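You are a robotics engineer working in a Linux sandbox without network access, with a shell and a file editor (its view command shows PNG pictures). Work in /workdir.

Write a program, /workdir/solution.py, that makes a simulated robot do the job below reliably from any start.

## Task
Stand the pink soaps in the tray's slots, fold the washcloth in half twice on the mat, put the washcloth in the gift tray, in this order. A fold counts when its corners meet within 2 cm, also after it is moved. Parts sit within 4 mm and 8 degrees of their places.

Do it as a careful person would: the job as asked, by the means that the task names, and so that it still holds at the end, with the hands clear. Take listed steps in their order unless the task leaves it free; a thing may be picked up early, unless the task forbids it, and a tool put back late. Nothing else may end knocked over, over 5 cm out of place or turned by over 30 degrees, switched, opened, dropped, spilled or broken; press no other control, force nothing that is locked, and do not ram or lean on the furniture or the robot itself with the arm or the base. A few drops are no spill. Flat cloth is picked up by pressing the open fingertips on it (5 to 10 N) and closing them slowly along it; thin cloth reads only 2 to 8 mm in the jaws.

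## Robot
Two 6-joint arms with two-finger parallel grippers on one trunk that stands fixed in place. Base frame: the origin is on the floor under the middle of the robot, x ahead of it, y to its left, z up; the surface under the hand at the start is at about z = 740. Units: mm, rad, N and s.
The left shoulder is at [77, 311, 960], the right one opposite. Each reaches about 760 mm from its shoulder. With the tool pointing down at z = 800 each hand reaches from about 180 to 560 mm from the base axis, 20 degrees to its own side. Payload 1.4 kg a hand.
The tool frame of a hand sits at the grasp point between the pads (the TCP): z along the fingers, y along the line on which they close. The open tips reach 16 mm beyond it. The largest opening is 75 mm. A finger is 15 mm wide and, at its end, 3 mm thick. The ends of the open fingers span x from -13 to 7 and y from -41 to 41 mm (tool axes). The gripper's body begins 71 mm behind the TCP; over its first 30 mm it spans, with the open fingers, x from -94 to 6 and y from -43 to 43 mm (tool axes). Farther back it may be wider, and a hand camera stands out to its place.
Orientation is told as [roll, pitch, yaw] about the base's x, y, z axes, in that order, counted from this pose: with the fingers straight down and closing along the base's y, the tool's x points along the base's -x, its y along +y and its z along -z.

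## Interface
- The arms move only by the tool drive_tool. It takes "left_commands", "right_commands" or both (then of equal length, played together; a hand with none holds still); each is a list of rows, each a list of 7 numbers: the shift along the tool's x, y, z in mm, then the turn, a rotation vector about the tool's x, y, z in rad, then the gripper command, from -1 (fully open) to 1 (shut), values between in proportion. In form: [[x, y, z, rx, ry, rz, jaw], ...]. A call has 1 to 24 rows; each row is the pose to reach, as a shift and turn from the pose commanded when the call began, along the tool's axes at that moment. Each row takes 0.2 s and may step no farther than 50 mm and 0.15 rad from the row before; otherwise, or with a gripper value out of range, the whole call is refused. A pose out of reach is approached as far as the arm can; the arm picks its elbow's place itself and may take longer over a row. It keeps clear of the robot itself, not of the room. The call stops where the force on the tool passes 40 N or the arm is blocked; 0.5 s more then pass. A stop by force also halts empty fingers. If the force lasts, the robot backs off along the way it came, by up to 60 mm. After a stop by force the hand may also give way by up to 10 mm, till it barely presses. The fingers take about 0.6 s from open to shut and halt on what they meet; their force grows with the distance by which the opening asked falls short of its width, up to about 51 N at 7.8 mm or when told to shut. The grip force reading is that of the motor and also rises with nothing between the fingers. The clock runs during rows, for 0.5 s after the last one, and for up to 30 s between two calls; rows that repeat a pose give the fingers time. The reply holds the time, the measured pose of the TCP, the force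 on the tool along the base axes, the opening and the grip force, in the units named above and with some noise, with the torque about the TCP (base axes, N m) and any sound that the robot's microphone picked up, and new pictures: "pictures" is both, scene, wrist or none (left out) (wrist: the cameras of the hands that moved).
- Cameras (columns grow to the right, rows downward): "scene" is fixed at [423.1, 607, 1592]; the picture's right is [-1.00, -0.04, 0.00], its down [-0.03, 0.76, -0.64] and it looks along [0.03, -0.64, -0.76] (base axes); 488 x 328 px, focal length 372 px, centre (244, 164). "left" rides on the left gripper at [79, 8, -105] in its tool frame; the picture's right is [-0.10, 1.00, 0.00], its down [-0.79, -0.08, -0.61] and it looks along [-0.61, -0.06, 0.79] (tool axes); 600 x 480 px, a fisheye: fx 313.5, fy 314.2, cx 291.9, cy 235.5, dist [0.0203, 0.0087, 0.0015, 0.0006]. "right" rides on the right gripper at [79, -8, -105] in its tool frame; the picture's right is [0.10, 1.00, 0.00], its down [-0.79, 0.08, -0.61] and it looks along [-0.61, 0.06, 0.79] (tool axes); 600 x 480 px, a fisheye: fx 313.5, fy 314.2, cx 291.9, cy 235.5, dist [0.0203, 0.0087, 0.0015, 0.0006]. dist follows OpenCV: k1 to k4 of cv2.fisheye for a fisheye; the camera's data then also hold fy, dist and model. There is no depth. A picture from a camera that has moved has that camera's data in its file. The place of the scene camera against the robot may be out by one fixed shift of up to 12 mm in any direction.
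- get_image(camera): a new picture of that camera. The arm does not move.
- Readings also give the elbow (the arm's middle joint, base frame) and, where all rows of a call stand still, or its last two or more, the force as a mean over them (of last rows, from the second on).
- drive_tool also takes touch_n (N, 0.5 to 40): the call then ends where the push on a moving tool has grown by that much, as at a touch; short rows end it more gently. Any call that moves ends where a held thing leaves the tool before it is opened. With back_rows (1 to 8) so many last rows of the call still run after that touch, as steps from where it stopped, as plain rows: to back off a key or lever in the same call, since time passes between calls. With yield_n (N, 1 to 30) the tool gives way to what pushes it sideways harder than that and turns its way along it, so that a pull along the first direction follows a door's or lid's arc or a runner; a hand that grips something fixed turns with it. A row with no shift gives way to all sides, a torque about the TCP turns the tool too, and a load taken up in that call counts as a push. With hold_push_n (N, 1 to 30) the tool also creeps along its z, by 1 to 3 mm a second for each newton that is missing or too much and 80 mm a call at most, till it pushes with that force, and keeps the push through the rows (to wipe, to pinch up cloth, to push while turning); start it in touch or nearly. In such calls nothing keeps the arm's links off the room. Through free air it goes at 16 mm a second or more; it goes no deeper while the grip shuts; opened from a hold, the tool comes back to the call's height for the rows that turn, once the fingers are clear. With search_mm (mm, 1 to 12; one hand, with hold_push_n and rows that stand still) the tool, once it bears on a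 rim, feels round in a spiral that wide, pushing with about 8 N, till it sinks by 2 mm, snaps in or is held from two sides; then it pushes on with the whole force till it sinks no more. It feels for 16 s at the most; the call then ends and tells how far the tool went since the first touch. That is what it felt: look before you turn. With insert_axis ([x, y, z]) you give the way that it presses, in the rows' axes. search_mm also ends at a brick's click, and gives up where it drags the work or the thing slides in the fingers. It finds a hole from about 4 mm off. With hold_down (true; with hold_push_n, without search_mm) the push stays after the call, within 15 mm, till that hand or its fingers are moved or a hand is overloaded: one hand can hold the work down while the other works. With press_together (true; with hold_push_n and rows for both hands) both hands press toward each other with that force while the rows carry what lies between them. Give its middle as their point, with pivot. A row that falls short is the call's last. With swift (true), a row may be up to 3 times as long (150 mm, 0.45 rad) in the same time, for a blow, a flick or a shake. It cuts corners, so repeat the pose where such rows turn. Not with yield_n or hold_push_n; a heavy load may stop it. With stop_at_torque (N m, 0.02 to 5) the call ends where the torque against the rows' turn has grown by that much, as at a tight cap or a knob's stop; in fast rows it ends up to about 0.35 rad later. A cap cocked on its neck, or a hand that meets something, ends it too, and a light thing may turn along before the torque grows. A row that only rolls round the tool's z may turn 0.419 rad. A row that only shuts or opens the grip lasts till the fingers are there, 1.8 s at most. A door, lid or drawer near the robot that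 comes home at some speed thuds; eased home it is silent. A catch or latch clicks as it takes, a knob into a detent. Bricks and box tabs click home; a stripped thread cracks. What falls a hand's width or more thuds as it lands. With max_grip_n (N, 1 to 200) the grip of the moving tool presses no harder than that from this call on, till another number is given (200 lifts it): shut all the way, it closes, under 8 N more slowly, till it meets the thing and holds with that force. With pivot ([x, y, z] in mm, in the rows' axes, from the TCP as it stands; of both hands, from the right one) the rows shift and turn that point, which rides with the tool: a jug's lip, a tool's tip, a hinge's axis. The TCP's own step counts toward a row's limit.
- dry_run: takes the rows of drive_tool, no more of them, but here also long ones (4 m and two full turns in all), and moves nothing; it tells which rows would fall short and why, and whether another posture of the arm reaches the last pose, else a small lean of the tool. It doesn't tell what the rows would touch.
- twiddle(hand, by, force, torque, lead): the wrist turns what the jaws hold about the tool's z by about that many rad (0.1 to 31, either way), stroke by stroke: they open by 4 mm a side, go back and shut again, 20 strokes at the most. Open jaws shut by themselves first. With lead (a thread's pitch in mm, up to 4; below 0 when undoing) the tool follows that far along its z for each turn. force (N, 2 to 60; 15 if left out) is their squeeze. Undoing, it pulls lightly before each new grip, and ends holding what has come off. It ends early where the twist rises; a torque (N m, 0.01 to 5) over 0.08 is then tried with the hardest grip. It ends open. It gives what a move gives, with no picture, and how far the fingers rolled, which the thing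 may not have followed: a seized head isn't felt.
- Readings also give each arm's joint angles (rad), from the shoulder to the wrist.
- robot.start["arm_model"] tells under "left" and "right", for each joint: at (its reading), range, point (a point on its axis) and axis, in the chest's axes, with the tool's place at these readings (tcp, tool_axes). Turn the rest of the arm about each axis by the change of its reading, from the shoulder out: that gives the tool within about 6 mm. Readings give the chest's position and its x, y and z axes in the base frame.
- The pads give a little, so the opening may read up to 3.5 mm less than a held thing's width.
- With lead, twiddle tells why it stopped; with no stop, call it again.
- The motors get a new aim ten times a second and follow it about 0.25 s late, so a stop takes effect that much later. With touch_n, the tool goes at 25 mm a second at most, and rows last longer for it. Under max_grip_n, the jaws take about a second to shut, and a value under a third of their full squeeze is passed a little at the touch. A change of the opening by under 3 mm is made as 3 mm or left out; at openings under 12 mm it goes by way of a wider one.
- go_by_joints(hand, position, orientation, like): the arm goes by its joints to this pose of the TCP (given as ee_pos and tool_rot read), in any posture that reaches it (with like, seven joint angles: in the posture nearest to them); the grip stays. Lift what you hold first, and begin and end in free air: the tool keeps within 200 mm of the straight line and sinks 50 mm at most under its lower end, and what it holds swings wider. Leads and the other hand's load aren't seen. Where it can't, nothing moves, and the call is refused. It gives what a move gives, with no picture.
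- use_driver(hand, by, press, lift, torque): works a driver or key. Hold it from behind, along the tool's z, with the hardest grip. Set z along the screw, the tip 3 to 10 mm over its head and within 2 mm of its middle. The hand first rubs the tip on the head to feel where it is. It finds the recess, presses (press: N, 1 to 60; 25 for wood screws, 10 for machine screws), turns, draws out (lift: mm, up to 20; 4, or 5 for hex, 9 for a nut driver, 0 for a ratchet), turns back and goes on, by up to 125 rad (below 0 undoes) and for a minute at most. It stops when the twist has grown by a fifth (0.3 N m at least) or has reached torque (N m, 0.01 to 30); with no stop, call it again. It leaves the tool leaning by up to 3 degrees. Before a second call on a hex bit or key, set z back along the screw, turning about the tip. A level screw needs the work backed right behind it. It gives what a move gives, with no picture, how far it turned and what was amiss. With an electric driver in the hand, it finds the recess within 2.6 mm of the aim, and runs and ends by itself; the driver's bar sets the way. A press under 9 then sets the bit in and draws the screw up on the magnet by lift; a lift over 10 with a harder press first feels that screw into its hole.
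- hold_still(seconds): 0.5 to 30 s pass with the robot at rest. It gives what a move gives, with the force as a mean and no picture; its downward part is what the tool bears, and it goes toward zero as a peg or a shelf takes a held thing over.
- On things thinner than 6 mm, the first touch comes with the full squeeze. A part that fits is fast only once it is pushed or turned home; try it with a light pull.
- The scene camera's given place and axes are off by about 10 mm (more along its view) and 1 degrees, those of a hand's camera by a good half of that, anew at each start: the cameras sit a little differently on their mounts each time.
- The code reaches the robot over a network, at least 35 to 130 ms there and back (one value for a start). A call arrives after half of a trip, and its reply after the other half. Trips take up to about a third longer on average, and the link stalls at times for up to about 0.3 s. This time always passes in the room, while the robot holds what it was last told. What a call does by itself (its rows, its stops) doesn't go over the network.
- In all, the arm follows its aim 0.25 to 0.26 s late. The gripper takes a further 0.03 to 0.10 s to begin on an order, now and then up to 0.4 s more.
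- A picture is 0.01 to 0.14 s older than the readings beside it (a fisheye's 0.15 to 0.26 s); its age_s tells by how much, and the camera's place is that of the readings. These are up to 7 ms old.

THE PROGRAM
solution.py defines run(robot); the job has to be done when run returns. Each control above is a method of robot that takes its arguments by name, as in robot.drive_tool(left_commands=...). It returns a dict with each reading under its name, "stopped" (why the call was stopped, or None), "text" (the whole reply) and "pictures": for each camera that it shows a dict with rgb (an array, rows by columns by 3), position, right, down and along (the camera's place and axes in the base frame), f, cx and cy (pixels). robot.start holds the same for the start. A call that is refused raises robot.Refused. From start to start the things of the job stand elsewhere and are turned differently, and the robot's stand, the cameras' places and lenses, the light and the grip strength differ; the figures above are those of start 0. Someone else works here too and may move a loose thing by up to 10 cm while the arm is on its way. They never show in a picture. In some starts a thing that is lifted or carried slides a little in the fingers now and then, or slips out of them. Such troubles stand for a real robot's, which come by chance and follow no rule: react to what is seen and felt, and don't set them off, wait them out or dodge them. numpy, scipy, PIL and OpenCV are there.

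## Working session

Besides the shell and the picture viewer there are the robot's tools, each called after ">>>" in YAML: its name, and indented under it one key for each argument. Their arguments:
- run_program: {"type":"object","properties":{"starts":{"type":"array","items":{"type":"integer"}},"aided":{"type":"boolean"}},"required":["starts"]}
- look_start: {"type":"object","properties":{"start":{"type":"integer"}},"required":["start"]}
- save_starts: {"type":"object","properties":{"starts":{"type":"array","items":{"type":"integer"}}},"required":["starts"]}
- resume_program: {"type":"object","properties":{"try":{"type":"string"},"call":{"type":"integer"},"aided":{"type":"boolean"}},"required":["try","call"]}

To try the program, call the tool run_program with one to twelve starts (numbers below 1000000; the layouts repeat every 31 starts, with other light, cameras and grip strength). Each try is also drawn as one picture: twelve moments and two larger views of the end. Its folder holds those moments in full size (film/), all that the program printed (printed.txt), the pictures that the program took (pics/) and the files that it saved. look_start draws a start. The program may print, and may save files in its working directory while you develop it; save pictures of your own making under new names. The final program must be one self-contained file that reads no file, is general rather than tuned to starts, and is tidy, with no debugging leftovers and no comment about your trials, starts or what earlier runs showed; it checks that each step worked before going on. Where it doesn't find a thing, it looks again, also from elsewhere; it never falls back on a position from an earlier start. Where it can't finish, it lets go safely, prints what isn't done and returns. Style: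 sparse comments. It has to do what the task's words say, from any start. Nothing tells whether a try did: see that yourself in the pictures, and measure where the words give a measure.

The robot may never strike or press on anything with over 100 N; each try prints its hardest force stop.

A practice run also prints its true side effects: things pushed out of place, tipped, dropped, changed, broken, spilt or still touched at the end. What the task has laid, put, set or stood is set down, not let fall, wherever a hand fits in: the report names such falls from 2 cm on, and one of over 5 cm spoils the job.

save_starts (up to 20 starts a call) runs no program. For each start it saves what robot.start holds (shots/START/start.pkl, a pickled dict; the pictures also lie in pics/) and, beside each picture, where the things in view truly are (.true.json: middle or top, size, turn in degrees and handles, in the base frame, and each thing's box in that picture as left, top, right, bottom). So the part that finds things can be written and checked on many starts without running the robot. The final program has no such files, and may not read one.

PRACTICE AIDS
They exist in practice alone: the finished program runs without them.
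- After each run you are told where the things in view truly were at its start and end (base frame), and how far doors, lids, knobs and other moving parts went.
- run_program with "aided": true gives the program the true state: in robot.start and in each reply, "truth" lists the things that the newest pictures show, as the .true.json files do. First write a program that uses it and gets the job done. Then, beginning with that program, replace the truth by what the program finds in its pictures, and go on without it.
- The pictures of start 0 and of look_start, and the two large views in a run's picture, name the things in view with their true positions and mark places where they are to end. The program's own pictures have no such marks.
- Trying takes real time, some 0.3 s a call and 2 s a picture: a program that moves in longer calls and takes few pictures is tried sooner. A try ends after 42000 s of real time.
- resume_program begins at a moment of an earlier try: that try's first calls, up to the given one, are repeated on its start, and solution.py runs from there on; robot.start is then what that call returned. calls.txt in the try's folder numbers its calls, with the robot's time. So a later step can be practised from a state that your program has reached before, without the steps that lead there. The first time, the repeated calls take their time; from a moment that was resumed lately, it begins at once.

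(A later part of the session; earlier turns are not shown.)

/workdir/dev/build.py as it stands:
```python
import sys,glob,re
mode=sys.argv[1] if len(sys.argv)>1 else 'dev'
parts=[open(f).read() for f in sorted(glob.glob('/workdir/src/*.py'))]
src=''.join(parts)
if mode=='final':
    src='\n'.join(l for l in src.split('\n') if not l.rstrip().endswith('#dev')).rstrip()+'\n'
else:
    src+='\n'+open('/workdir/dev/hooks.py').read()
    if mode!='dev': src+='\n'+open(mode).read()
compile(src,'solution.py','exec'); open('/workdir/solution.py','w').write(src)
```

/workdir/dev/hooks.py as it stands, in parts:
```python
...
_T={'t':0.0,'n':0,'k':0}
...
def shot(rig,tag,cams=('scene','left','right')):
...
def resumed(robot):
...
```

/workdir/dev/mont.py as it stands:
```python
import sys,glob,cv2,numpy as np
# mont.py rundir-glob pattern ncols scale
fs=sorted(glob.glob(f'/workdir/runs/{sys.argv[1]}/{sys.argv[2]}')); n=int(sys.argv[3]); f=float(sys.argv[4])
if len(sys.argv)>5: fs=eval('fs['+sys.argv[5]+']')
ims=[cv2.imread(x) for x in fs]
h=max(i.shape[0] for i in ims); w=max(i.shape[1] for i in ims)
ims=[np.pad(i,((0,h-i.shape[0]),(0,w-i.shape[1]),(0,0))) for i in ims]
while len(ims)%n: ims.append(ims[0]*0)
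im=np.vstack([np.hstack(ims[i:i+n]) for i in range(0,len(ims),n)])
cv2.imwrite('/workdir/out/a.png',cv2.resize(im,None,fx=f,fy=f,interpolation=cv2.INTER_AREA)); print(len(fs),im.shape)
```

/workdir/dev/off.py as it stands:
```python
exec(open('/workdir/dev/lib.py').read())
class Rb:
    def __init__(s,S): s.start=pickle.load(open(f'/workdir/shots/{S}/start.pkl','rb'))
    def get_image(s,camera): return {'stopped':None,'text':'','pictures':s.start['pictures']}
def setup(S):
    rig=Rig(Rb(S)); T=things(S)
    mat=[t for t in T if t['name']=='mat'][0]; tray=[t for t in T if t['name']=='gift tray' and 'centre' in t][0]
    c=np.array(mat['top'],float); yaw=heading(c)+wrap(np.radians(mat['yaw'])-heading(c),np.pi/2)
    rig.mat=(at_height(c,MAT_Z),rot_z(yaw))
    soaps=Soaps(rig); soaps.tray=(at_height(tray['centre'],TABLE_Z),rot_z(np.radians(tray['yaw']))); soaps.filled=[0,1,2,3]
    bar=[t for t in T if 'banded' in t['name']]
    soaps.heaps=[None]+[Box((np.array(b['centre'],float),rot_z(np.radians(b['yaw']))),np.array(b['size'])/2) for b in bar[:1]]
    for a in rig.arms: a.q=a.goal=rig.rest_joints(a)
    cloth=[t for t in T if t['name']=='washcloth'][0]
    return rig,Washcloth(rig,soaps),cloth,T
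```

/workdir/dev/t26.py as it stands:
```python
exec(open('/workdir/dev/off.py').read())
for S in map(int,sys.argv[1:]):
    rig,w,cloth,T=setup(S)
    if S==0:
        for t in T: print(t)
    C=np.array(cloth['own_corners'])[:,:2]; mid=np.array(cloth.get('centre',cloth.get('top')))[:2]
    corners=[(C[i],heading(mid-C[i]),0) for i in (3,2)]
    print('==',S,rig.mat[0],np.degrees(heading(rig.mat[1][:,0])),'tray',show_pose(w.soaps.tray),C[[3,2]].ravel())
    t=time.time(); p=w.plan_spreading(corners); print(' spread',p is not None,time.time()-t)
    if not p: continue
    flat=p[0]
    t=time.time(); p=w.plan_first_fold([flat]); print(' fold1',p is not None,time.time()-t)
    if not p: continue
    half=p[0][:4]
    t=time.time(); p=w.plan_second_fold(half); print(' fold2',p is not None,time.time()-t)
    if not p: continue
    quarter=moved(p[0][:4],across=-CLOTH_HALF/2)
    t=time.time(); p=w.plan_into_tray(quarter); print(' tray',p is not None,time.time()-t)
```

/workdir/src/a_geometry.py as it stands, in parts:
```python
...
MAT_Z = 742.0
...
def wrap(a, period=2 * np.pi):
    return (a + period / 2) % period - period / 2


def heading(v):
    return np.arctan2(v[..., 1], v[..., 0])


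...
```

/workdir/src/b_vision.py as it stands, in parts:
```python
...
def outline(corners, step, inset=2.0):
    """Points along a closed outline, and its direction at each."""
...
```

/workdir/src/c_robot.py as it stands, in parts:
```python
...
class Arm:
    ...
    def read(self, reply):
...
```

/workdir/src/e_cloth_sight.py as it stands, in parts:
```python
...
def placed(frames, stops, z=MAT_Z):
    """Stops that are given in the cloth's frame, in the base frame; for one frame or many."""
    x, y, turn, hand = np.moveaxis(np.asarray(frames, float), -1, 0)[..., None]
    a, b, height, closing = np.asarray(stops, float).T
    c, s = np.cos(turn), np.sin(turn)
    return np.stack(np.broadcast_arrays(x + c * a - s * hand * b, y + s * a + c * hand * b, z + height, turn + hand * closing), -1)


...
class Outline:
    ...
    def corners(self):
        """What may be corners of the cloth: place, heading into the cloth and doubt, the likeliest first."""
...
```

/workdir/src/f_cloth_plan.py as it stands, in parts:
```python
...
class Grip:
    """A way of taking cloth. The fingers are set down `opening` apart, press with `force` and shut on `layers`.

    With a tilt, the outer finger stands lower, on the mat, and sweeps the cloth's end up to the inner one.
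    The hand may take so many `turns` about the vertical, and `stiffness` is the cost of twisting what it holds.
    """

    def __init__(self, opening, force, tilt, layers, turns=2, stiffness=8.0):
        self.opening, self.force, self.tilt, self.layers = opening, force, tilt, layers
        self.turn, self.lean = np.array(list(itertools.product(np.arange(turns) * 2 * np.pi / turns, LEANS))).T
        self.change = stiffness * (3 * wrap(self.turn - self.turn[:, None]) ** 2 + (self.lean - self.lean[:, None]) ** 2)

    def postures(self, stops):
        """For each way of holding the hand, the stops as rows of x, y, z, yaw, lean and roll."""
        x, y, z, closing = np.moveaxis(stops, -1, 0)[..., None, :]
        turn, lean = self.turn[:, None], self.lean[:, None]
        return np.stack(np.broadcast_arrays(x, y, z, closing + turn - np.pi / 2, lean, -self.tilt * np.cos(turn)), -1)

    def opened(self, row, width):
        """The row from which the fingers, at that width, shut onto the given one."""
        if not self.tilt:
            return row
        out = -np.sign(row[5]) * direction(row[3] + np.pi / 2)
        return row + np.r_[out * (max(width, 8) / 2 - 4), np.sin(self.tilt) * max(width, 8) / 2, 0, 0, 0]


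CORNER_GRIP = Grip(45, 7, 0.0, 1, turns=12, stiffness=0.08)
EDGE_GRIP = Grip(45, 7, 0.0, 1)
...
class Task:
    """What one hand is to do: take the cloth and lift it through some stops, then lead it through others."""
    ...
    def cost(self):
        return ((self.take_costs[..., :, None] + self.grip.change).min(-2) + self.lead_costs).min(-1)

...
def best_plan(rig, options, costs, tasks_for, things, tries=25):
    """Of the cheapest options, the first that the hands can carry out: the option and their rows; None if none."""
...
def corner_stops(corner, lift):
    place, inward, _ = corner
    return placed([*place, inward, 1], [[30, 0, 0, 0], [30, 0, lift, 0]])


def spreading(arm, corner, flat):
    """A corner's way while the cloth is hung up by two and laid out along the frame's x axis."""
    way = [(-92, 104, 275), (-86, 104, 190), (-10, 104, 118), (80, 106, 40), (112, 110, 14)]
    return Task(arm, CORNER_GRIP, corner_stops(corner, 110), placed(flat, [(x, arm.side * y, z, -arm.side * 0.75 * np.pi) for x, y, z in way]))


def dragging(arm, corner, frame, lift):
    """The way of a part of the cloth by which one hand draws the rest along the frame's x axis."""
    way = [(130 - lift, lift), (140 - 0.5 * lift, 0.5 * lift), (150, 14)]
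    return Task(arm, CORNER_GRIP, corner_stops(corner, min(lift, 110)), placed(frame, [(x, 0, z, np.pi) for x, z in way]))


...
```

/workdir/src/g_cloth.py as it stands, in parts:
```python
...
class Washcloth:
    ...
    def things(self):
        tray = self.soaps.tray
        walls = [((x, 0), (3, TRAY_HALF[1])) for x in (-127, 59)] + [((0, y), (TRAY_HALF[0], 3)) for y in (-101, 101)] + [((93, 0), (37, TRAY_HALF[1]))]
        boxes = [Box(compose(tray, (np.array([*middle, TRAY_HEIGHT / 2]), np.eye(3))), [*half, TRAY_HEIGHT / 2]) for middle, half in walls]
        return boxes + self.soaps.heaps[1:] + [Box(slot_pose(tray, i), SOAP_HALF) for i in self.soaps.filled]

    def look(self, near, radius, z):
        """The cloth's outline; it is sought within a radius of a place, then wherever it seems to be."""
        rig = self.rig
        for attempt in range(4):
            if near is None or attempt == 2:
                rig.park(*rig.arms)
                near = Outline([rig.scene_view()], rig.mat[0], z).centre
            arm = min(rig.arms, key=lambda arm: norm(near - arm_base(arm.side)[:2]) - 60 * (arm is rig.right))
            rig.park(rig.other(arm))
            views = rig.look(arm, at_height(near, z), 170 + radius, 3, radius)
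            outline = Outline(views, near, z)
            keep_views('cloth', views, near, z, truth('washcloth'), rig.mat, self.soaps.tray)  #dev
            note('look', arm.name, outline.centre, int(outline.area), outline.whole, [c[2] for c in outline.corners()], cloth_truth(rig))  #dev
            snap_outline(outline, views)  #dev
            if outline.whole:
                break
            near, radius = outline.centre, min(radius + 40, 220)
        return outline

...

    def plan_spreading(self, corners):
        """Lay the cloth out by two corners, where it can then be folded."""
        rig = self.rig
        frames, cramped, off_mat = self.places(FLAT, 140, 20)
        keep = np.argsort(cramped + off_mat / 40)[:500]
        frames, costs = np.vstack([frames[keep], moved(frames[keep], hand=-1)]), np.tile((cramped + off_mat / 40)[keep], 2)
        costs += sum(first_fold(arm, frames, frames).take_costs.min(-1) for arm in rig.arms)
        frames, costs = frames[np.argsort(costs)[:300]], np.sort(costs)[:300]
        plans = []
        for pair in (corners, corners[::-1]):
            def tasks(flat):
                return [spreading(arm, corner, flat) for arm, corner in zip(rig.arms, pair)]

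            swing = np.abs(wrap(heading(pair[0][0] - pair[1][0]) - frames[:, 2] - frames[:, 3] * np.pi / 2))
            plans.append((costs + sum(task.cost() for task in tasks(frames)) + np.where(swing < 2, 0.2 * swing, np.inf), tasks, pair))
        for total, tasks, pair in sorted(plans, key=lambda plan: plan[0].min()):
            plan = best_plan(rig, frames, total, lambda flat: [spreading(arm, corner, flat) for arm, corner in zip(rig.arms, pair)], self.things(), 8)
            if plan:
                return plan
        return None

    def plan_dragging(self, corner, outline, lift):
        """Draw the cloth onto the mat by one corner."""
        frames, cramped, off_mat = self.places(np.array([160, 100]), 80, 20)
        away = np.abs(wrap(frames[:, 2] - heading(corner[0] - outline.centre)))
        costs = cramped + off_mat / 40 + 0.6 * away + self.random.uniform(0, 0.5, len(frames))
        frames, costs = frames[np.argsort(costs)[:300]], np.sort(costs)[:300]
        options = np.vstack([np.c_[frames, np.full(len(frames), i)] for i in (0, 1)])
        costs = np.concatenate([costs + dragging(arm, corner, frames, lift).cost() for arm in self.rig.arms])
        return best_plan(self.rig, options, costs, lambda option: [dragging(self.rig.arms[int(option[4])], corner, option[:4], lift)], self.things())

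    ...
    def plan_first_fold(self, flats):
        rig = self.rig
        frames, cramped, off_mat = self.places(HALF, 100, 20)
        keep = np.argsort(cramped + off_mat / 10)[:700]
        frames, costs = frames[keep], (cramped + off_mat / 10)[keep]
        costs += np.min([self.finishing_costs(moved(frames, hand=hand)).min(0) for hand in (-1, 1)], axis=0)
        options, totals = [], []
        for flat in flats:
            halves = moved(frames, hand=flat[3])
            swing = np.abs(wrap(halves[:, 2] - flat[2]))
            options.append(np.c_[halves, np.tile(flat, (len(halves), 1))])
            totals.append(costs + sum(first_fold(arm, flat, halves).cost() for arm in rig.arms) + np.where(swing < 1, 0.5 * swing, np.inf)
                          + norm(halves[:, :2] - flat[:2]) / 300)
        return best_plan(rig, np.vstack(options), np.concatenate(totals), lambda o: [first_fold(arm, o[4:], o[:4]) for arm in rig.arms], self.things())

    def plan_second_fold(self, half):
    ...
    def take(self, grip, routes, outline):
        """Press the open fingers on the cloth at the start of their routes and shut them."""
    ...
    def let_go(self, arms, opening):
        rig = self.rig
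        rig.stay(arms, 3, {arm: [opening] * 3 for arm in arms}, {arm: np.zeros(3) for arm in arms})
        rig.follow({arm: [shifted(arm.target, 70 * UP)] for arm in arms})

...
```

View /workdir/out/a.png

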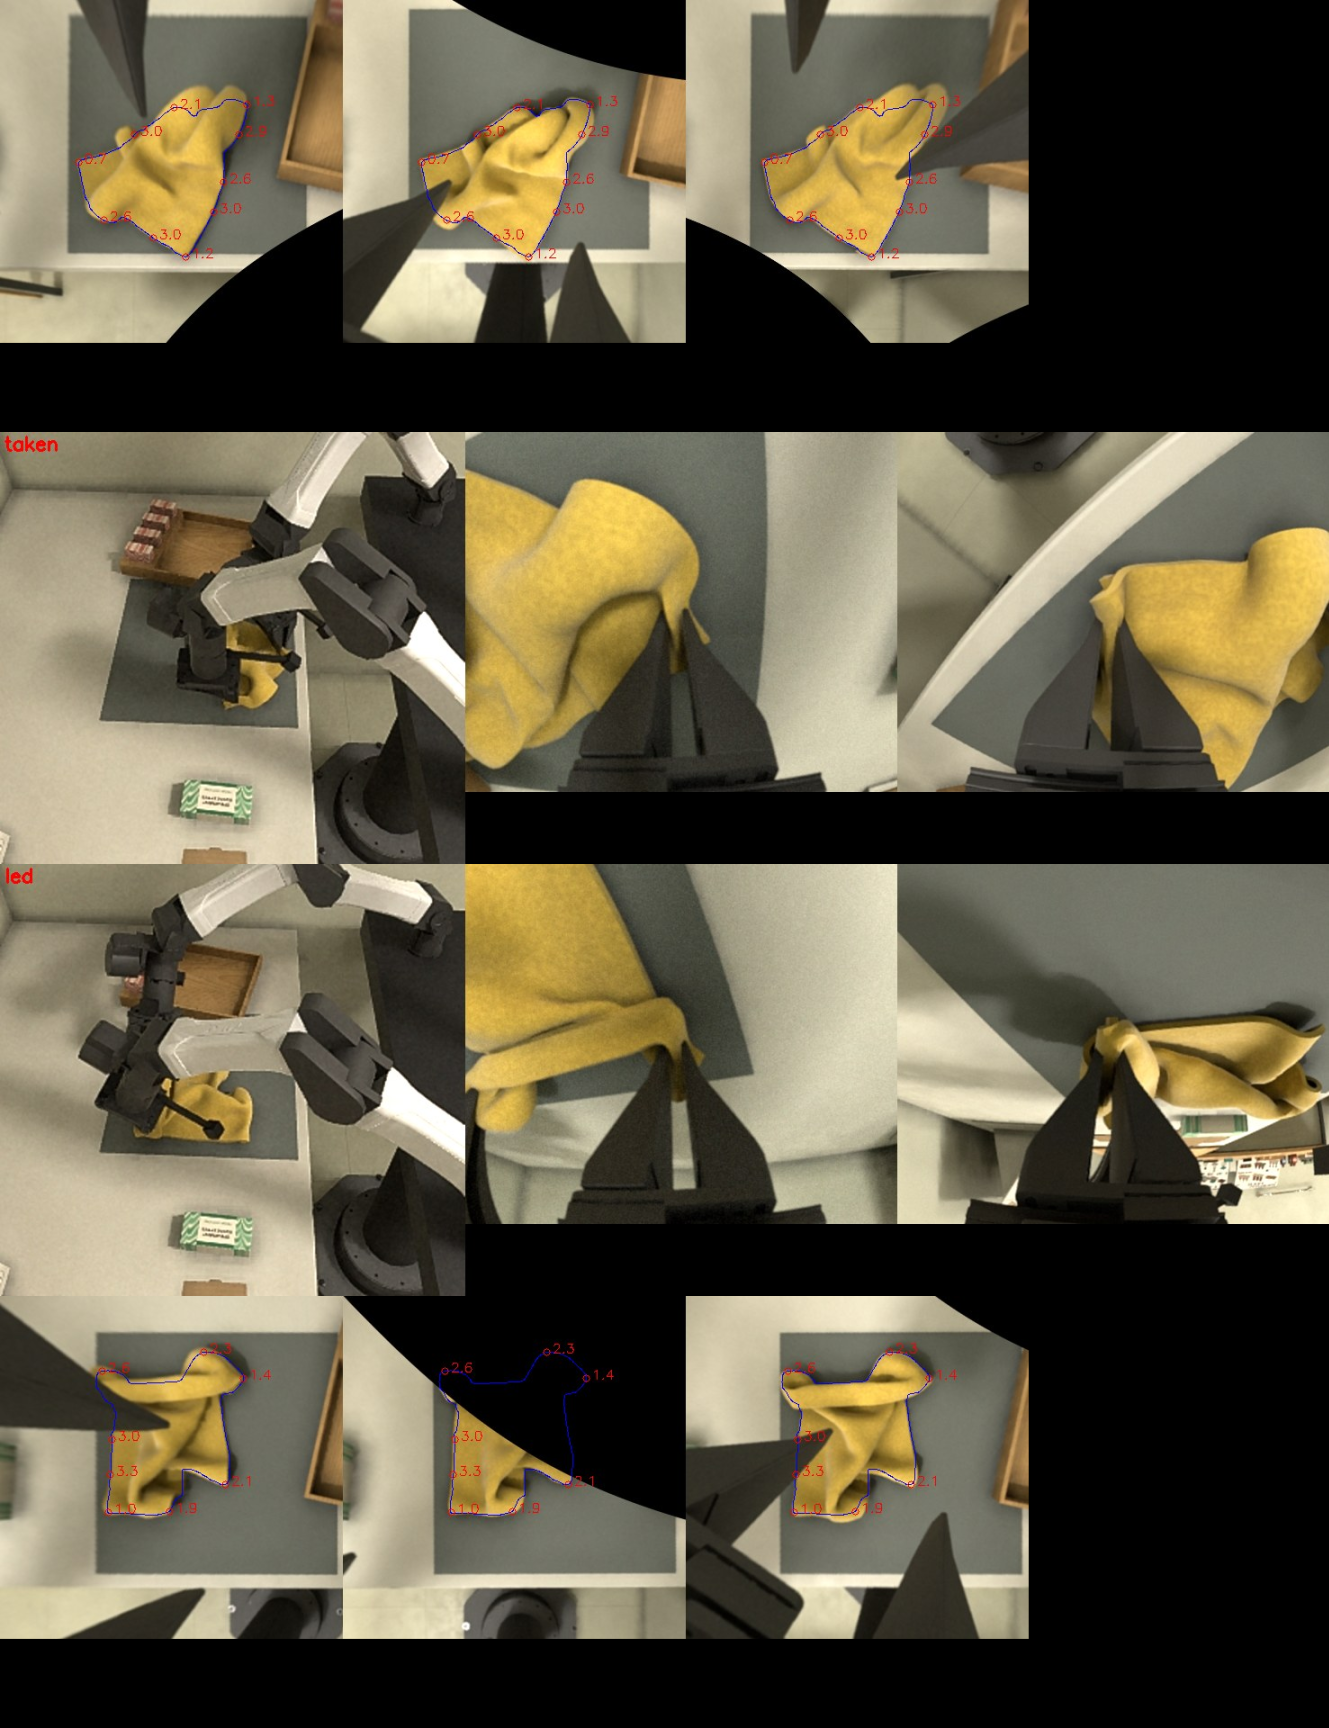

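```bash
cd /workdir && cat exp/cl.py | head -120; ls exp; for r in 009 010; do echo == $r; sed -n '/^def run(/,$p' runs/${r}_start0/solution.py; cat runs/${r}_start0/log.txt | cut -c1-260; done
```

```text
def tip_pose(point,yaw,lean):
    R=hand_turn(yaw,lean); tip=np.array([0.,0,16]); low=min((R@[x,0,16])[2] for x in (-8,7))
    p=np.array(point,float)-R@tip; p[2]=point[2]-low
    return p,R
def best_pose(rig,arm,point,closing,others={}):
    best=None
    for flip in (0,np.pi):
        for lean in np.radians(np.arange(-20,56,5)):
            yaw=wrap(closing-np.pi/2+flip); pose=tip_pose(point,yaw,lean); q=arm.joints(pose); m=joint_margin(q)
            if m<0.05: continue
            g=rig.gap({**others,arm:q})
            c=abs(lean)+3*max(0,0.35-m)+max(0,40-g)/20+0.15*abs(q[5])+2*max(0,0.9-q[2])
            if best is None or c<best[0]: best=(c,yaw,lean,m,g)
    note(arm.name,'pose',np.round(point),best and np.array([best[0],np.degrees(best[1]),np.degrees(best[2]),best[3],best[4]]))
    return best[1],best[2]
def pinch(rig,arms,opening=50,force=7,tag=None,rows=8):
    poses={a:tip_pose(*v) for a,v in arms.items()}
    rig.swing({a:a.joints(shifted(p,[0,0,70])) for a,p in poses.items()},850,{a:opening for a in poses})
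    near={a:shifted(p,[0,0,14]) for a,p in poses.items()}
    rig.follow({a:[p] for a,p in near.items()}); rig.settle(near,2,1)
    rig.follow({a:[shifted(p,[0,0,2])] for a,p in poses.items()})
    rig.nudge({a:[[0,0,-force/0.45*k/3] for k in (1,2,3,3)] for a in poses})
    if tag: shot(rig,tag+'_pressed')
    r=rig.nudge({a:np.zeros((rows+2,3)) for a in poses},{a:list(np.linspace(opening,14,rows+1)[1:])+[0,0] for a in poses}); note('grip',[(r[a.name+'_width'],r[a.name+'_gripper_force']) for a in poses])
    if tag: shot(rig,tag+'_closed')
    rig.nudge({a:[[0,0,force/0.45*k/2] for k in (1,2)] for a in poses})
    rig.follow({a:[shifted(p,[0,0,25])] for a,p in poses.items()})
    r=rig.nudge({a:[[0,0,0]] for a in poses}); note('grip',[(r[a.name+'_width'],r[a.name+'_gripper_force']) for a in poses])
def corners(rig,mat):
    rig.picture('scene'); t=truth('washcloth')[0]
    off=at_height(mat[0]-min(([x,y,0] for x,y in [(a,b) for a in (388,438,488) for b in (-90,-40,10)]+[(423,-338),(387,-303)]),key=lambda p:norm(p-at_height(mat[0],0))),0)
    return np.array(t['own_corners'])+off,np.array(t['centre'])+off
def rolled(point,yaw,lean,out,roll):
    R=rot(np.cross(UP,out)*roll)@hand_turn(yaw,lean); low=min((R@[x,0,16])[2] for x in (-8,7))
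    p=np.array(point,float)-R@[0,0,16]; p[2]=point[2]-low
    return p,R
def sweep(rig,a,anchor,out,opening,yaw,lean,force=7,rows=3,roll=0.0,tag=None,drag=0):
    p=rolled(anchor+out*opening/2+UP*opening/2*np.sin(roll),yaw,lean,out,roll)
    rig.swing({a:a.joints(shifted(p,[0,0,70]))},850,{a:opening})
    rig.follow({a:[shifted(p,[0,0,20])]}); rig.settle({a:shifted(p,[0,0,20])},2,1)
    rig.follow({a:[shifted(p,[0,0,2])]})
    rig.nudge({a:[[0,0,-force/0.45*k/2] for k in (1,2)]})
    if tag: shot(rig,tag+'_pressed')
    w=np.r_[np.linspace(opening,14,rows+1)[1:],0,0]; sh=-(out+UP*np.sin(roll))*((opening-np.maximum(w,8))/2+drag*np.minimum(np.arange(1,len(w)+1)/2,1))[:,None]
    r=rig.nudge({a:sh},{a:list(w)})
    if r['stopped']: r=rig.nudge({a:np.zeros((2,3))},{a:[0,0]})
    note('grip',a.width,r[a.name+'_gripper_force'])
    if tag: shot(rig,tag+'_closed')
    rig.nudge({a:[[0,0,force/0.45]]})
def rel(rig,mat,s,d,ref=2):
    C=corners(rig,mat)[0]; D=C-C[ref]
    far=max(norm((a-b)[:2]) for a in C for b in C)
    return np.int32(np.round(np.c_[D@-s,D@-d,C[:,2]-MAT_Z])).tolist(),'max %.0f'%far
def look_from(rig,arm,target,yaw,lean,dist):
    R=hand_turn(yaw,lean); aim=R@unit([-0.45,0,0.89]); pose=(target-aim*dist-R@arm.eye()[0],R)
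    q=arm.joints(pose)
    if joint_margin(q)<0.02: note('no view',yaw,lean); return False
    rig.swing({arm:q},850,{arm:75}); return True
def adjust(rig,mat,a,P,yaw,lean,move,top,s,d,opening=32,force=3,lift=12,tag='adj'):
    p=tip_pose(at_height(P,top),yaw,lean)
    rig.swing({a:a.joints(shifted(p,[0,0,60]))},850,{a:opening})
    rig.follow({a:[shifted(p,[0,0,14])]}); rig.settle({a:shifted(p,[0,0,14])},2,1)
    rig.follow({a:[shifted(p,[0,0,-force/0.45])]}); note('pressed',a.pose[0]-p[0],rel(rig,mat,s,d))
    r=rig.nudge({a:np.zeros((4,3))},{a:[opening/2+5,10,0,0]})
    if r['stopped']: r=rig.nudge({a:np.zeros((2,3))},{a:[0,0]})
    note('closed',a.width,r[a.name+'_gripper_force'],a.pose[0]-p[0],rel(rig,mat,s,d))
    p0=at_height(a.pose[0],p[0][2]),p[1]
    rig.follow({a:[shifted(p0,[0,0,lift]),shifted(p0,move+[0,0,lift]),shifted(p0,move+[0,0,2])]},10); note('moved',a.width,a.pose[0]-p0[0],rel(rig,mat,s,d)); shot(rig,tag+'moved',(a.name,))
    rig.set_jaws({a:opening+5},1)
    rig.follow({a:[shifted(p0,move+[0,0,60])]}); note('done',rel(rig,mat,s,d)); shot(rig,tag+'done',(a.name,))
def carry(rig,mat,a,s,d,E,length,g=48,short=15,side=0,lean=0.3,roll=0.14):
    yaw=heading(-d)
    sweep(rig,a,E-g*s,s,62,yaw,lean,roll=roll,force=8,drag=0)
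    r=length/2-g-4
    pts=[(length/2-4-r*np.cos(t),r*np.sin(t)) for t in np.radians([25,55,90,125,150])]+[(length-g-short,24)]
    rig.follow({a:[rolled(E-u*s-d*side*u/length+[0,0,z],yaw,lean+0.1*u/250,s,roll) for u,z in pts]},20); note('carried',rel(rig,mat,s,d))
    rig.set_jaws({a:40},1)
    rig.follow({a:[shifted(a.pose,[0,0,90]-20*s)]}); shot(rig,'up',(a.name,)); note('folded',rel(rig,mat,s,d))
def capture(rig,mat,a,target,tag,dist=190):
    out=[]; yaw=heading(target-arm_base(a.side))
    for lean in np.arange(-0.2,0.7,0.1):
        R=hand_turn(yaw,lean); base=target-R@unit([-0.28,0,0.96])*dist-R@a.eye()[0]
        poses=[(base+rot_z(yaw)@[x,y,0],R) for x,y in ((0,0),(0,50),(35,0),(0,-50),(-45,0))]
        if min(a.margin(p) for p in poses)>0.05: break
    for p in poses:
        rig.swing({a:a.joints(p)},800,{a:75}); pic=rig.picture(a.name)
        pose=a.camera_pose(given_pose(pic),a.q,a.way[0]); out.append((pic,pose,a.white,rig.hidden_by_fingers(a,pic,pose)))
    keep('views_'+tag,(out,corners(rig,mat)[0],target))
def transfer(rig,mat,a,E,out,goal,turn,g=58,opening=75,roll=0.2,force=10,lean=0.1,lean2=0.3,side=1):
    yaw=heading(side*np.cross(UP,out)); s=-out; d=np.cross(UP,s)
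    sweep(rig,a,E-g*out,out,opening,yaw,lean,roll=roll,force=force); note('gripped',rel(rig,mat,s,d))
    P=E-(g-8)*out; out2=rot_z(turn)@out; Q=goal+out2*(70-(g-8))
    rig.follow({a:[rolled(P+[0,0,50]-out*10,yaw,lean,out,roll),rolled(P+[0,0,150]-out*30,yaw,lean,out,roll)]},20); note(a.width,rel(rig,mat,s,d))
    rig.follow({a:[rolled(Q+[0,0,140]-out2*75,yaw+turn,lean2,out2,roll)]},20)
    rig.follow({a:[rolled(Q+[0,0,z]-out2*u,yaw+turn,lean2,out2,roll) for u,z in ((65,100),(35,60),(0,25),(0,8))]},15)
    s=-out2; d=np.cross(UP,s); note(a.width,rel(rig,mat,s,d))
    rig.set_jaws({a:50},2); note('open',rel(rig,mat,s,d))
    rig.follow({a:[shifted(a.pose,[0,0,100])]}); shot(rig,'done',(a.name,)); note('done',rel(rig,mat,s,d))
    return s,d
def fold1(rig,mat,dl,dr,shift=38,lift=150,lay=((-5,115),(25,90),(75,50),(100,12))):
    L,R=rig.arms
    C,_=corners(rig,mat); s=unit(at_height(C[0]-C[1],0)); d=np.cross(UP,s)
    P={L:at_height(C[0]+dl*d-15*s,MAT_Z),R:at_height(C[1]+dr*d+20*s,MAT_Z)}
    yaw={a:heading(-a.side*s) for a in P}
    pinch(rig,{a:(P[a],yaw[a],0.15) for a in P},opening=45,rows=2)
    def go(pts,step=22):
        rig.follow({a:[tip_pose(P[a]+u*d+v*s+[0,0,z],yaw[a],0.25) for u,v,z in pts] for a in rig.arms},step)
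    go([(0,0,90),(0,0,lift),(-15,shift,lift)]); go([(u,shift,z) for u,z in lay])
    rig.set_jaws({a:45 for a in rig.arms},1)
    rig.follow({a:[shifted(a.pose,[0,0,100])] for a in rig.arms})
    C,_=corners(rig,mat); s=unit(at_height(C[3]-C[2],0)); d=np.cross(UP,s); note('half',rel(rig,mat,s,d))
    return s,d
def carry2(rig,mat,a,s,d,E,length,g=48,short=15,lean=0.3,roll=0.14,zend=10,opening=62,wide=60):
    yaw=heading(-d)
    sweep(rig,a,E-g*s,s,opening,yaw,lean,roll=roll,force=8,drag=0); note('gripped',(E-a.pose[0]-a.pose[1]@[0,0,16])@s,rel(rig,mat,s,d))
    r=length/2-g-4; P=lambda u,z: rolled(E-u*s+[0,0,z],yaw,lean+0.1*u/250,s,roll); u=length-g-short
    pts=[(length/2-4-r*np.cos(t),r*np.sin(t)) for t in np.radians([25,55,90,125,150])]+[(u,28),(u,zend)]
    rig.follow({a:[P(*p) for p in pts]},20); note('carried',(E-a.pose[0]-a.pose[1]@[0,0,16])@s,a.pose[0][2],rel(rig,mat,s,d)); shot(rig,'carried',(a.name,))
    w=np.linspace(8,wide,5)[1:]; rig.nudge({a:-(s+UP*np.sin(roll)*-1)*((w-8)/2)[:,None]},{a:list(w)}); note('open',rel(rig,mat,s,d)); shot(rig,'open',(a.name,))
    rig.follow({a:[shifted(a.pose,[0,0,30]-5*s),shifted(a.pose,[0,0,90]-20*s)]}); shot(rig,'up',(a.name,)); note('folded',rel(rig,mat,s,d))
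cl.py
e1.py
e10.py
e11.py
e12.py
e13.py
e14.py
e15.py
e16.py
e17.py
e18.py
e19.py
e2.py
e20.py
e21.py
e3.py
e4.py
e5.py
e6.py
e7.py
e8.py
e9.py
== 009
def run(robot):
    rig,mat=calibrated(robot); L,R=rig.arms
    C,mid=corners(rig,mat)
    pair=sorted([2,3],key=lambda i:-C[i][1])
    for arm,i in zip((L,R),pair):
        C,_=corners(rig,mat)
        inward=unit(at_height(mid-C[i],0)); p=at_height(C[i]+20*inward,MAT_Z)
        yaw,lean=best_pose(rig,arm,p,heading(inward))
        pinch(rig,{arm:(p,yaw,lean)},tag=arm.name)
        if arm is L: rig.follow({arm:[tip_pose([450,135,810],-0.8,0.3)]})
    def go(x,z,w,lean,y=-30,step=15,yaw=1.2):
        rig.follow({a:[tip_pose([x,y+a.side*w/2,z],-a.side*yaw,lean)] for a in rig.arms},step); shot(rig,f'x{x}z{z}w{w}')
    go(420,880,200,0.4)
    go(420,1010,200,0.6)
    go(420,1010,220,0.6)
    go(570,1010,220,0.6)
    go(540,950,220,0.6)
    go(450,860,220,0.5)
    go(350,770,220,0.4)
    go(340,748,220,0.3)
    rig.set_jaws({a:40 for a in rig.arms},4); shot(rig,'open')
    rig.follow({a:[shifted(a.pose,[-10,a.side*20,90])] for a in rig.arms}); shot(rig,'up')
    rig.park(L,R); shot(rig,'end')
[7 4s] left pose [442.  91. 742.] [  0.06  -2.06   0.     0.65 433.93]
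[14 11s] left_pressed ('l', [443, 90, 759], 50.0, [-3, 2, 7]) ('r', [236, -388, 1000], 75.0, [2, 0, 2]) [[454, -25, 745], [529, -109, 745], [321, -20, 745], [446, 112, 746]] 0.40 798.00
[15 15s] grip [(3.8, 50.6)]
[18 15s] left_closed ('l', [444, 77, 759], 3.8, [-1, 0, 7]) ('r', [235, -388, 1000], 75.0, [2, 0, 1]) [[454, -25, 745], [529, -109, 745], [321, -20, 745], [444, 74, 745]] 0.38 798.00
[21 18s] grip [(3.8, 51.0)]
[23 20s] right pose [338. -22. 742.] [ 0.09 86.66  0.    0.79 63.46]
[31 29s] right_pressed ('l', [447, 139, 830], 3.6, [3, -1, 0]) ('r', [338, -22, 759], 49.8, [-2, -2, 7]) [[458, -17, 746], [530, -80, 771], [322, -26, 745], [452, 138, 815]] 0.43 828.00
[32 36s] grip [(7.1, 5.6)]
[35 36s] right_closed ('l', [447, 139, 830], 3.6, [3, -2, -1]) ('r', [340, -21, 759], 7.1, [-1, -1, 7]) [[458, -17, 745], [530, -80, 772], [342, -26, 743], [452, 138, 815]] 0.42 828.00
[38 40s] grip [(4.0, 51.0)]
[42 44s] x420z880w200 ('l', [418, 75, 898], 3.6, [0, 0, -2]) ('r', [418, -133, 897], 4.0, [-3, 0, -2]) [[458, -17, 745], [526, -88, 754], [419, -130, 880], [423, 72, 883]] 0.25 897.00
[46 46s] x420z1010w200 ('l', [416, 78, 1027], 3.6, [1, -2, -2]) ('r', [417, -137, 1028], 4.0, [-2, 0, -3]) [[482, 72, 796], [436, -169, 785], [419, -131, 1011], [422, 72, 1013]] 0.12 1030.00
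[50 47s] x420z1010w220 ('l', [416, 82, 1031], 3.6, [3, -3, 2]) ('r', [416, -142, 1029], 4.0, [4, 3, 2]) [[481, 69, 800], [428, -166, 786], [418, -135, 1013], [421, 75, 1018]] 0.11 1031.00
== 010
def run(robot):
    rig,mat=calibrated(robot); L,R=rig.arms
    def go(x,z,w,lean,y=-30,step=20,yaw=1.2):
        rig.follow({a:[tip_pose([x,y+a.side*w/2,z],-a.side*yaw,lean)] for a in rig.arms},step); shot(rig,f'x{x}z{z}w{w}',('scene','right'))
    go(570,990,205,0.65,yaw=0.9)
    go(550,930,205,0.6,yaw=0.9)
    go(470,860,205,0.5,yaw=1.0)
    go(380,780,205,0.4)
    go(360,748,205,0.3,yaw=0.9)
    rig.set_jaws({a:40 for a in rig.arms},2); shot(rig,'open',('scene','right'))
    rig.follow({a:[shifted(a.pose,[-10,a.side*20,90])] for a in rig.arms}); shot(rig,'up',('scene','right'))
    rig.park(L,R); shot(rig,'end',('scene','right'))
[6 50s] x570z990w205 ('l', [562, 82, 1010], 3.6, [-9, 2, -5]) ('r', [561, -146, 1009], 3.8, [-12, 0, -5]) [[618, 83, 777], [594, -175, 768], [565, -138, 993], [569, 75, 997]] 0.16 1012.00
[9 52s] x550z930w205 ('l', [544, 85, 944], 3.6, [8, -3, 0]) ('r', [544, -142, 944], 3.8, [8, 3, 1]) [[616, 85, 745], [573, -181, 745], [547, -134, 926], [550, 78, 930]] 0.24 944.00
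[12 54s] x470z860w205 ('l', [466, 80, 877], 3.6, [4, -1, 0]) ('r', [469, -142, 878], 3.8, [4, 2, -1]) [[615, 85, 745], [573, -181, 745], [471, -136, 861], [472, 76, 863]] 0.48 877.00
[15 57s] x380z780w205 ('l', [378, 81, 798], 3.6, [3, -1, 0]) ('r', [379, -139, 798], 4.0, [2, 1, 0]) [[613, 87, 745], [573, -181, 745], [381, -136, 781], [384, 78, 783]] 0.77 797.00
[18 59s] x360z748w205 ('l', [358, 75, 768], 3.6, [1, 1, 2]) ('r', [360, -137, 767], 3.8, [-1, -2, 2]) [[598, 88, 770], [573, -181, 745], [362, -135, 750], [365, 74, 754]] 0.78 773.00
[21 60s] open ('l', [356, 77, 765], 39.7, [0, 1, 1]) ('r', [357, -139, 764], 39.9, [-1, -1, 2]) [[601, 93, 745], [573, -181, 745], [353, -135, 744], [370, 91, 765]] 0.85 774.00
[24 62s] up ('l', [347, 98, 856], 39.7, [2, -3, -1]) ('r', [346, -160, 854], 39.9, [-1, 0, -2]) [[601, 93, 745], [573, -181, 745], [352, -136, 745], [353, 116, 747]] 0.89 769.00
[27 66s] end ('l', [238, 383, 1003], 39.7, [0, -1, -2]) ('r', [238, -386, 997], 39.9, [1, 1, -3]) [[601, 93, 745], [573, -181, 745], [352, -136, 745], [353, 116, 747]] 0.89 769.00
```

View /workdir/runs/034_start0/film.png

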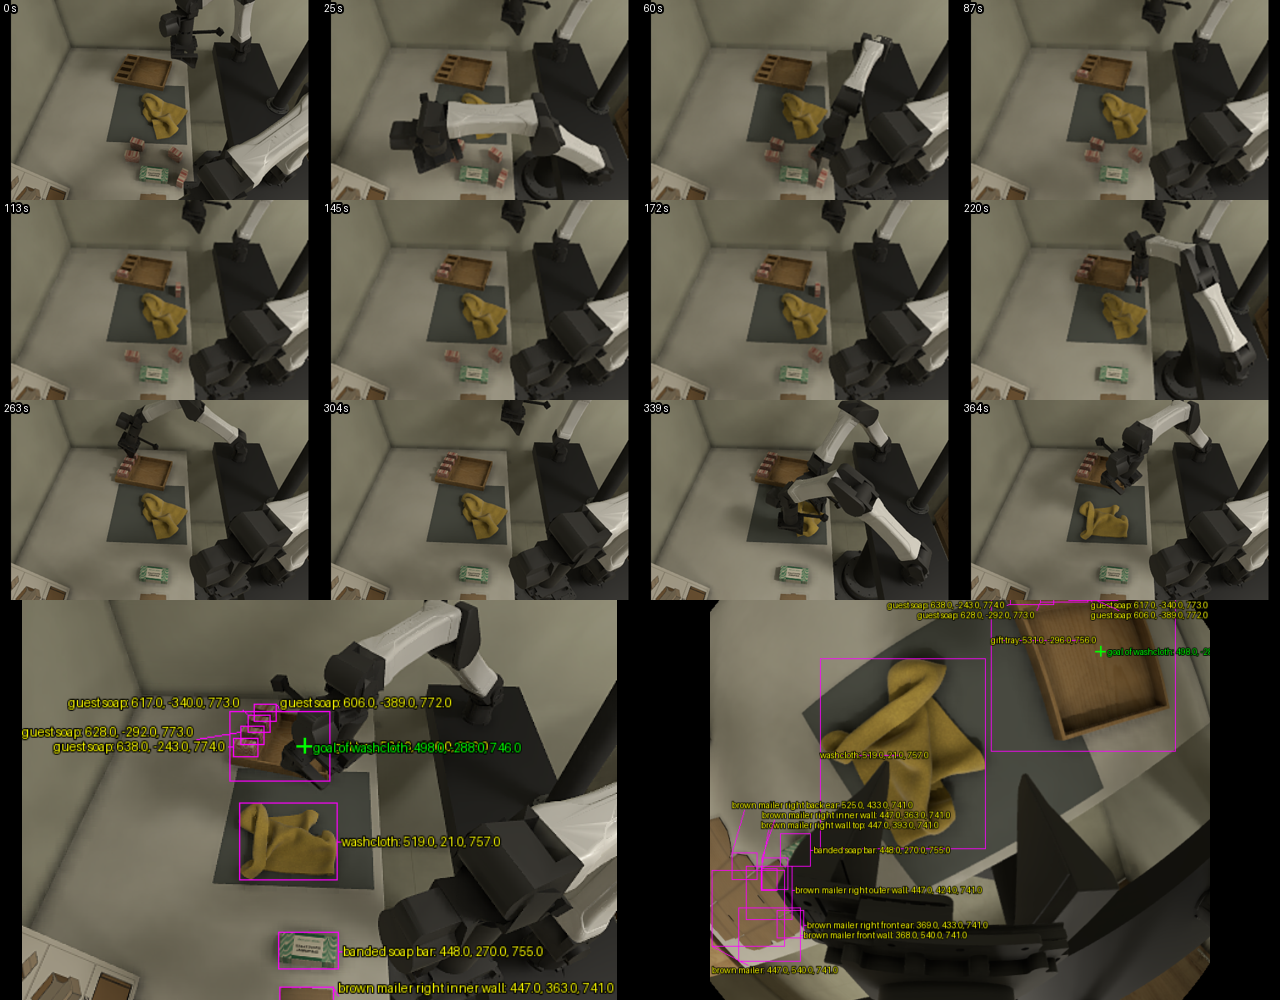

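```bash
cd /workdir && python3 - <<'E'
s=open('src/f_cloth_plan.py').read()
s=s.replace("""    The hand may take so many `turns` about the vertical, and `stiffness` is the cost of twisting what it holds.
""","""    The hand may take so many `turns` about the vertical, and `stiffness` is the cost of twisting what it holds.
    The stops head from the inner finger to the outer one.
""")
s=s.replace("""        self.change = stiffness * (3 * wrap(self.turn - self.turn[:, None]) ** 2 + (self.lean - self.lean[:, None]) ** 2)
""","""        twist, askew = np.abs(wrap(self.turn - self.turn[:, None])), np.abs(wrap(self.turn, np.pi))[:, None]
        self.change = stiffness * (3 * twist ** 2 + (self.lean - self.lean[:, None]) ** 2) + 2 * askew ** 2
        self.change[(twist > 1.7) | (askew > 0.6)] = np.inf
""")
s=s.replace("CORNER_GRIP = Grip(45, 7, 0.0, 1, turns=12, stiffness=0.08)","CORNER_GRIP = Grip(50, 7, 0.1, 1, turns=12, stiffness=0.12)")
s=s.replace("""[[30, 0, 0, 0], [30, 0, lift, 0]])""","""[[25, 0, 0, np.pi], [25, 0, lift, np.pi]])""")
s=s.replace('''def spreading(arm, corner, flat):
    """A corner's way while the cloth is hung up by two and laid out along the frame's x axis."""
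    way = [(-92, 104, 275), (-86, 104, 190), (-10, 104, 118), (80, 106, 40), (112, 110, 14)]
    return Task(arm, CORNER_GRIP, corner_stops(corner, 110), placed(flat, [(x, arm.side * y, z, -arm.side * 0.75 * np.pi) for x, y, z in way]))
''','''def spreading(arm, corner, flat, hand):
    """A corner's way while the cloth is hung up by two and laid out along the frame's x axis.

    The cloth turns over unless the frame is of the given hand.
    """
    way = [(-92, 110, 275), (-86, 110, 190), (-10, 110, 118), (80, 110, 40), (115, 113, 12)]
    lead = placed(flat, [(x, arm.side * y, z, arm.side * np.pi / 4) for x, y, z in way])
    lead[..., 3] += np.pi * (np.asarray(flat)[..., 3:] != hand)
    return Task(arm, CORNER_GRIP, corner_stops(corner, 110), lead)
''')
s=s.replace("[(x, 0, z, np.pi) for x, z in way]","[(x, 0, z, 0) for x, z in way]")
open('src/f_cloth_plan.py','w').write(s)
s=open('src/g_cloth.py').read()
a=s.index("        plans = []\n"); b=s.index("    def plan_dragging")
s=s[:a]+'''        options, totals = [], []
        for order in (1, -1):
            edge = heading(corners[::order][0][0] - corners[::order][1][0])
            swing = np.abs(wrap(edge - frames[:, 2] - frames[:, 3] * np.pi / 2))
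            options.append(np.c_[frames, np.full(len(frames), order)])
            totals.append(costs + sum(task.cost() for task in tasks(frames, order)) + np.where(swing < 2, 0.2 * swing, np.inf))
        return best_plan(rig, np.vstack(options), np.concatenate(totals), lambda o: tasks(o[:4], int(o[4])), self.things())

'''+s[b:]
s=s.replace('''    def plan_spreading(self, corners):
        """Lay the cloth out by two corners, where it can then be folded."""
        rig = self.rig
''','''    def plan_spreading(self, corners, outline):
        """Lay the cloth out by two corners, where it can then be folded."""
        def tasks(flat, order):
            pair = corners[::order]
            hand = np.sign(wrap(heading(outline.centre - pair[1][0]) - heading(pair[0][0] - pair[1][0])))
            return [spreading(arm, corner, flat, hand) for arm, corner in zip(rig.arms, pair)]

        rig = self.rig
''')
open('src/g_cloth.py','w').write(s)
s=open('dev/t26.py').read()
s=s.replace("w.plan_spreading(corners)","w.plan_spreading(corners,type('O',(),{'centre':mid}))").replace("flat=p[0]","flat=p[0][:4]").replace("if S==0:","if S<0:")
open('dev/t26.py','w').write(s)
E
python3 dev/t26.py 0 7
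cat > exp/e21.py <<'E'
def run(robot):
    rig,w=resumed(robot)
    o=w.look(None,150,MAT_Z+6)
    cs=o.corners()
    flat,routes=w.plan_spreading(cs[:2],o); flat=flat[:4]
    _T['frame']=flat
    w.take(CORNER_GRIP,routes,o); shot(rig,'taken')
    w.lead({a:r[:3] for a,r in routes.items()}); shot(rig,'hung')
    w.lead({a:r[2:] for a,r in routes.items()}); shot(rig,'led')
    w.let_go(list(routes),45)
    o=w.look(flat[:2],200,MAT_Z+4)
E
sed -i 's/\[c\[2\] for c in outline.corners()\]/np.array([c[2] for c in outline.corners()][:5])/' src/g_cloth.py
python3 dev/build.py exp/e21.py
```

```text
== 0 [488. -40. 742.] 4.770832022195275e-15 tray [ 533. -296.  740.  -12.] [446. 112. 321. -20.]
  plan [468.    20.     3.14  -1.     1.  ] cost 2.30 1.33 [('left', [[-2.0, 10.0], [15.0, 40.0]]), ('right', [[87.0, 10.0], [75.0, 50.0]])]
 spread True 0.8464696407318115
  plan [408.    -0.     3.14  -1.   468.    20.     3.14  -1.  ] cost 2.16 0.24 [('left', [[-90.0, 20.0], [-90.0, 20.0]]), ('right', [[90.0, 20.0], [90.0, 20.0]])]
 fold1 True 0.451552152633667
  plan [408.    -0.     3.14  -1.     0.  ] cost 0.06 0.03 [('left', [[0.0, 10.0], [-0.0, 10.0]])]
 fold2 True 0.009351730346679688
  plan [ 499.74 -288.93    1.36   -1.  ] cost 0.03 0.03 [('right', [[0.0, 0.0], [-102.0, 0.0]])]
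 tray True 0.007354021072387695
== 7 [488. -90. 742.] 4.770832022195275e-15 tray [ 449. -356.  740.   75.] [ 361.   46.  288. -112.]
  plan [468.   -10.     3.14  -1.     1.  ] cost 2.33 0.93 [('left', [[5.0, 10.0], [15.0, 40.0]]), ('right', [[-76.0, -20.0], [-15.0, 40.0]])]
 spread True 1.1054091453552246
  plan [408.   -50.     3.14  -1.   468.   -10.     3.14  -1.  ] cost 3.18 0.24 [('left', [[-90.0, 20.0], [-90.0, 20.0]]), ('right', [[90.0, 20.0], [90.0, 20.0]])]
 fold1 True 0.43834996223449707
  plan [408.   -50.     3.14  -1.     0.  ] cost 0.12 0.12 [('left', [[0.0, 20.0], [-0.0, 20.0]])]
 fold2 True 0.0086822509765625
 tray False 0.2791171073913574
```

>>> resume_program:
  try: "032_start0"
  call: 141
  aided: true

```text
start 0: the program ran to its end; ended at 324 s after 46 calls; force stops 0; side effects: none; picture: runs/035_start0/film.png
truly, at the start (base frame, mm): gift tray middle [533.0, -296.0, 756.0], turned -12.0 degrees; guest soap middle [344.0, 283.0, 767.0], turned -115.0 degrees; guest soap middle [536.0, 206.0, 767.0], turned -7.0 degrees; guest soap middle [369.0, 190.0, 767.0], turned -35.0 degrees; guest soap middle [522.0, 152.0, 767.0], turned 161.0 degrees; washcloth middle [441.0, -27.0, 760.0], its own corners [[454.0, -25.0, 745.0], [529.0, -109.0, 745.0], [321.0, -20.0, 745.0], [446.0, 112.0, 746.0]], 40% lying open; mat top [488.0, -40.0, 742.0], turned -90.0 degrees; gift tray top [500.0, -289.0, 746.0], turned -12.0 degrees; brown mailer right front ear middle [369.0, 433.0, 741.0], turned to -0.0 degrees (shut 90.0, open 0.0); brown mailer front wall middle [368.0, 540.0, 741.0], turned to 0.0 degrees (shut 90.0, open 0.0); brown mailer right outer wall middle [447.0, 424.0, 741.0], turned to -0.0 degrees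 (shut 90.0, open 0.0); brown mailer right wall top middle [447.0, 393.0, 741.0], turned to -0.0 degrees (shut 90.0, open 0.0); brown mailer middle [447.0, 540.0, 741.0], turned -90.0 degrees; brown mailer right inner wall middle [447.0, 363.0, 741.0], turned to -0.0 degrees (shut 90.0, open 0.0); brown mailer left front ear middle [369.0, 647.0, 741.0], turned to -0.0 degrees (shut 90.0, open 0.0); banded soap bar middle [448.0, 270.0, 755.0], turned -4.0 degrees
truly, at the end (base frame, mm): gift tray middle [531.0, -296.0, 756.0], turned -12.0 degrees; guest soap middle [638.0, -243.0, 774.0], turned 167.0 degrees; guest soap middle [617.0, -340.0, 773.0], turned 167.0 degrees; guest soap middle [606.0, -389.0, 772.0], turned 167.0 degrees; guest soap middle [628.0, -292.0, 773.0], turned -13.0 degrees; washcloth middle [464.0, -8.0, 750.0], its own corners [[590.0, 102.0, 745.0], [584.0, -150.0, 767.0], [342.0, -83.0, 745.0], [340.0, 139.0, 754.0]], 81% lying open; mat top [488.0, -40.0, 742.0], turned -90.0 degrees; gift tray top [498.0, -288.0, 746.0], turned -12.0 degrees; brown mailer right front ear middle [369.0, 433.0, 741.0], turned to -0.0 degrees (shut 90.0, open 0.0); brown mailer front wall middle [368.0, 540.0, 741.0], turned to 0.0 degrees (shut 90.0, open 0.0); brown mailer right wall top middle [447.0, 393.0, 741.0], turned to -0.0 degrees (shut 90.0, open 0.0); brown mailer right inner wall middle [447.0, 363.0, 741.0], turned to -0.0 degrees (shut 90.0, open 0.0); brown mailer right outer wall middle [447.0, 424.0, 741.0], turned to -0.0 degrees (shut 90.0, open 0.0); banded soap bar middle [448.0, 270.0, 755.0], turned -4.0 degrees; brown mailer middle [447.0, 540.0, 741.0], turned -90.0 degrees; brown mailer right back ear middle [525.0, 433.0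, 741.0], turned to 0.0 degrees (shut 90.0, open 0.0)
truly, parts that move: brown mailer right front ear turns from 90 (shut) to 0 (open) degrees: -0 at the start, -0 to -0 on the way, -0 at the end; brown mailer front wall turns from 90 (shut) to 0 (open) degrees: 0 at the start, 0 to 0 on the way, 0 at the end; brown mailer right outer wall turns from 90 (shut) to 0 (open) degrees: -0 at the start, -0 to -0 on the way, -0 at the end; brown mailer right wall top turns from 90 (shut) to 0 (open) degrees: -0 at the start, -0 to -0 on the way, -0 at the end; brown mailer right inner wall turns from 90 (shut) to 0 (open) degrees: -0 at the start, -0 to -0 on the way, -0 at the end; brown mailer left front ear turns from 90 (shut) to 0 (open) degrees: -0 at the start, -0 to -0 on the way, -0 at the end; brown mailer right back ear turns from 90 (shut) to 0 (open) degrees: 0 at the start, 0 to 0 on the way, 0 at the end; brown mailer right lid wing turns from 90 (shut) to 0 (open) degrees: 0 at the start, 0 to 0 on the way, 0 at the end
```

```bash
cd /workdir && cat runs/035_start0/log.txt; python3 dev/mont.py '035_start0' 'd*.jpg' 1 0.7 1:
```

```text
[13 283s] look right [422.76 -12.32] 30059 True [0.74 0.85 2.1  2.29 2.36] C (451,-26,3) (526,-110,3) (318,-21,3) (443,111,4) span 236
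[13 283s]   plan [465.05  19.16   3.14  -1.     1.  ] cost 2.18 1.23 [('left', [[-31.0, 10.0], [15.0, 40.0]]), ('right', [[-45.0, 10.0], [-15.0, 40.0]])]
[17 290s]    settle [-0.67  0.98 -1.36 -0.2   0.18  0.05] [-0.07 -0.24 -1.73  0.15  0.36  0.03]
[19 293s] pressed (array([-3.29,  2.3 , -3.67]), array([2.5, 0.3, 6.7])) (array([-1.58, -2.  , -2.9 ]), array([-1.6, -0.7,  6.4]))
[21 294s] shut (3.8, array([ 2.37, 10.9 , -0.31])) (4.6, array([ 1.27, -0.2 , -0.28])) C (14,-45,3) (-61,-129,3) (145,-39,2) (31,80,9) span 228
[24 294s] taken ('l', [428, 103, 759], 3.8, [4, 1, 8]) ('r', [330, -31, 759], 4.6, [-2, -3, 10]) [[454, -25, 745], [529, -109, 745], [323, -18, 744], [438, 100, 751]] 0.38 798.00
[27 300s] led (2.5, array([-0.07, -8.72,  2.56])) (4.4, array([-0.21,  5.28,  2.75])) C (-125,78,27) (-155,-171,67) (-76,-100,268) (-90,99,285) span 277
[30 300s] hung ('l', [547, 119, 1032], 2.5, [-6, 2, -3]) ('r', [546, -84, 1032], 4.4, [-9, -2, -5]) [[581, 99, 769], [607, -159, 809], [544, -80, 1010], [559, 119, 1027]] 0.20 1035.00
[33 306s] led (2.5, array([ -0.08, -10.03,   5.04])) (4.4, array([2.34, 9.55, 4.98])) C (-121,82,3) (-116,-171,25) (127,-98,8) (115,102,25) span 357
[36 306s] led ('l', [340, 122, 771], 2.5, [1, -1, 2]) ('r', [342, -83, 771], 4.4, [0, 1, 1]) [[590, 102, 745], [585, -150, 768], [341, -77, 750], [353, 123, 766]] 0.80 777.00
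[46 323s] look right [459.38   2.79] 62470 True [0.81 1.16 1.61 2.5  2.7 ] C (-121,82,3) (-116,-170,25) (126,-104,3) (129,118,12) span 378
4 (1920, 1477, 3)
```

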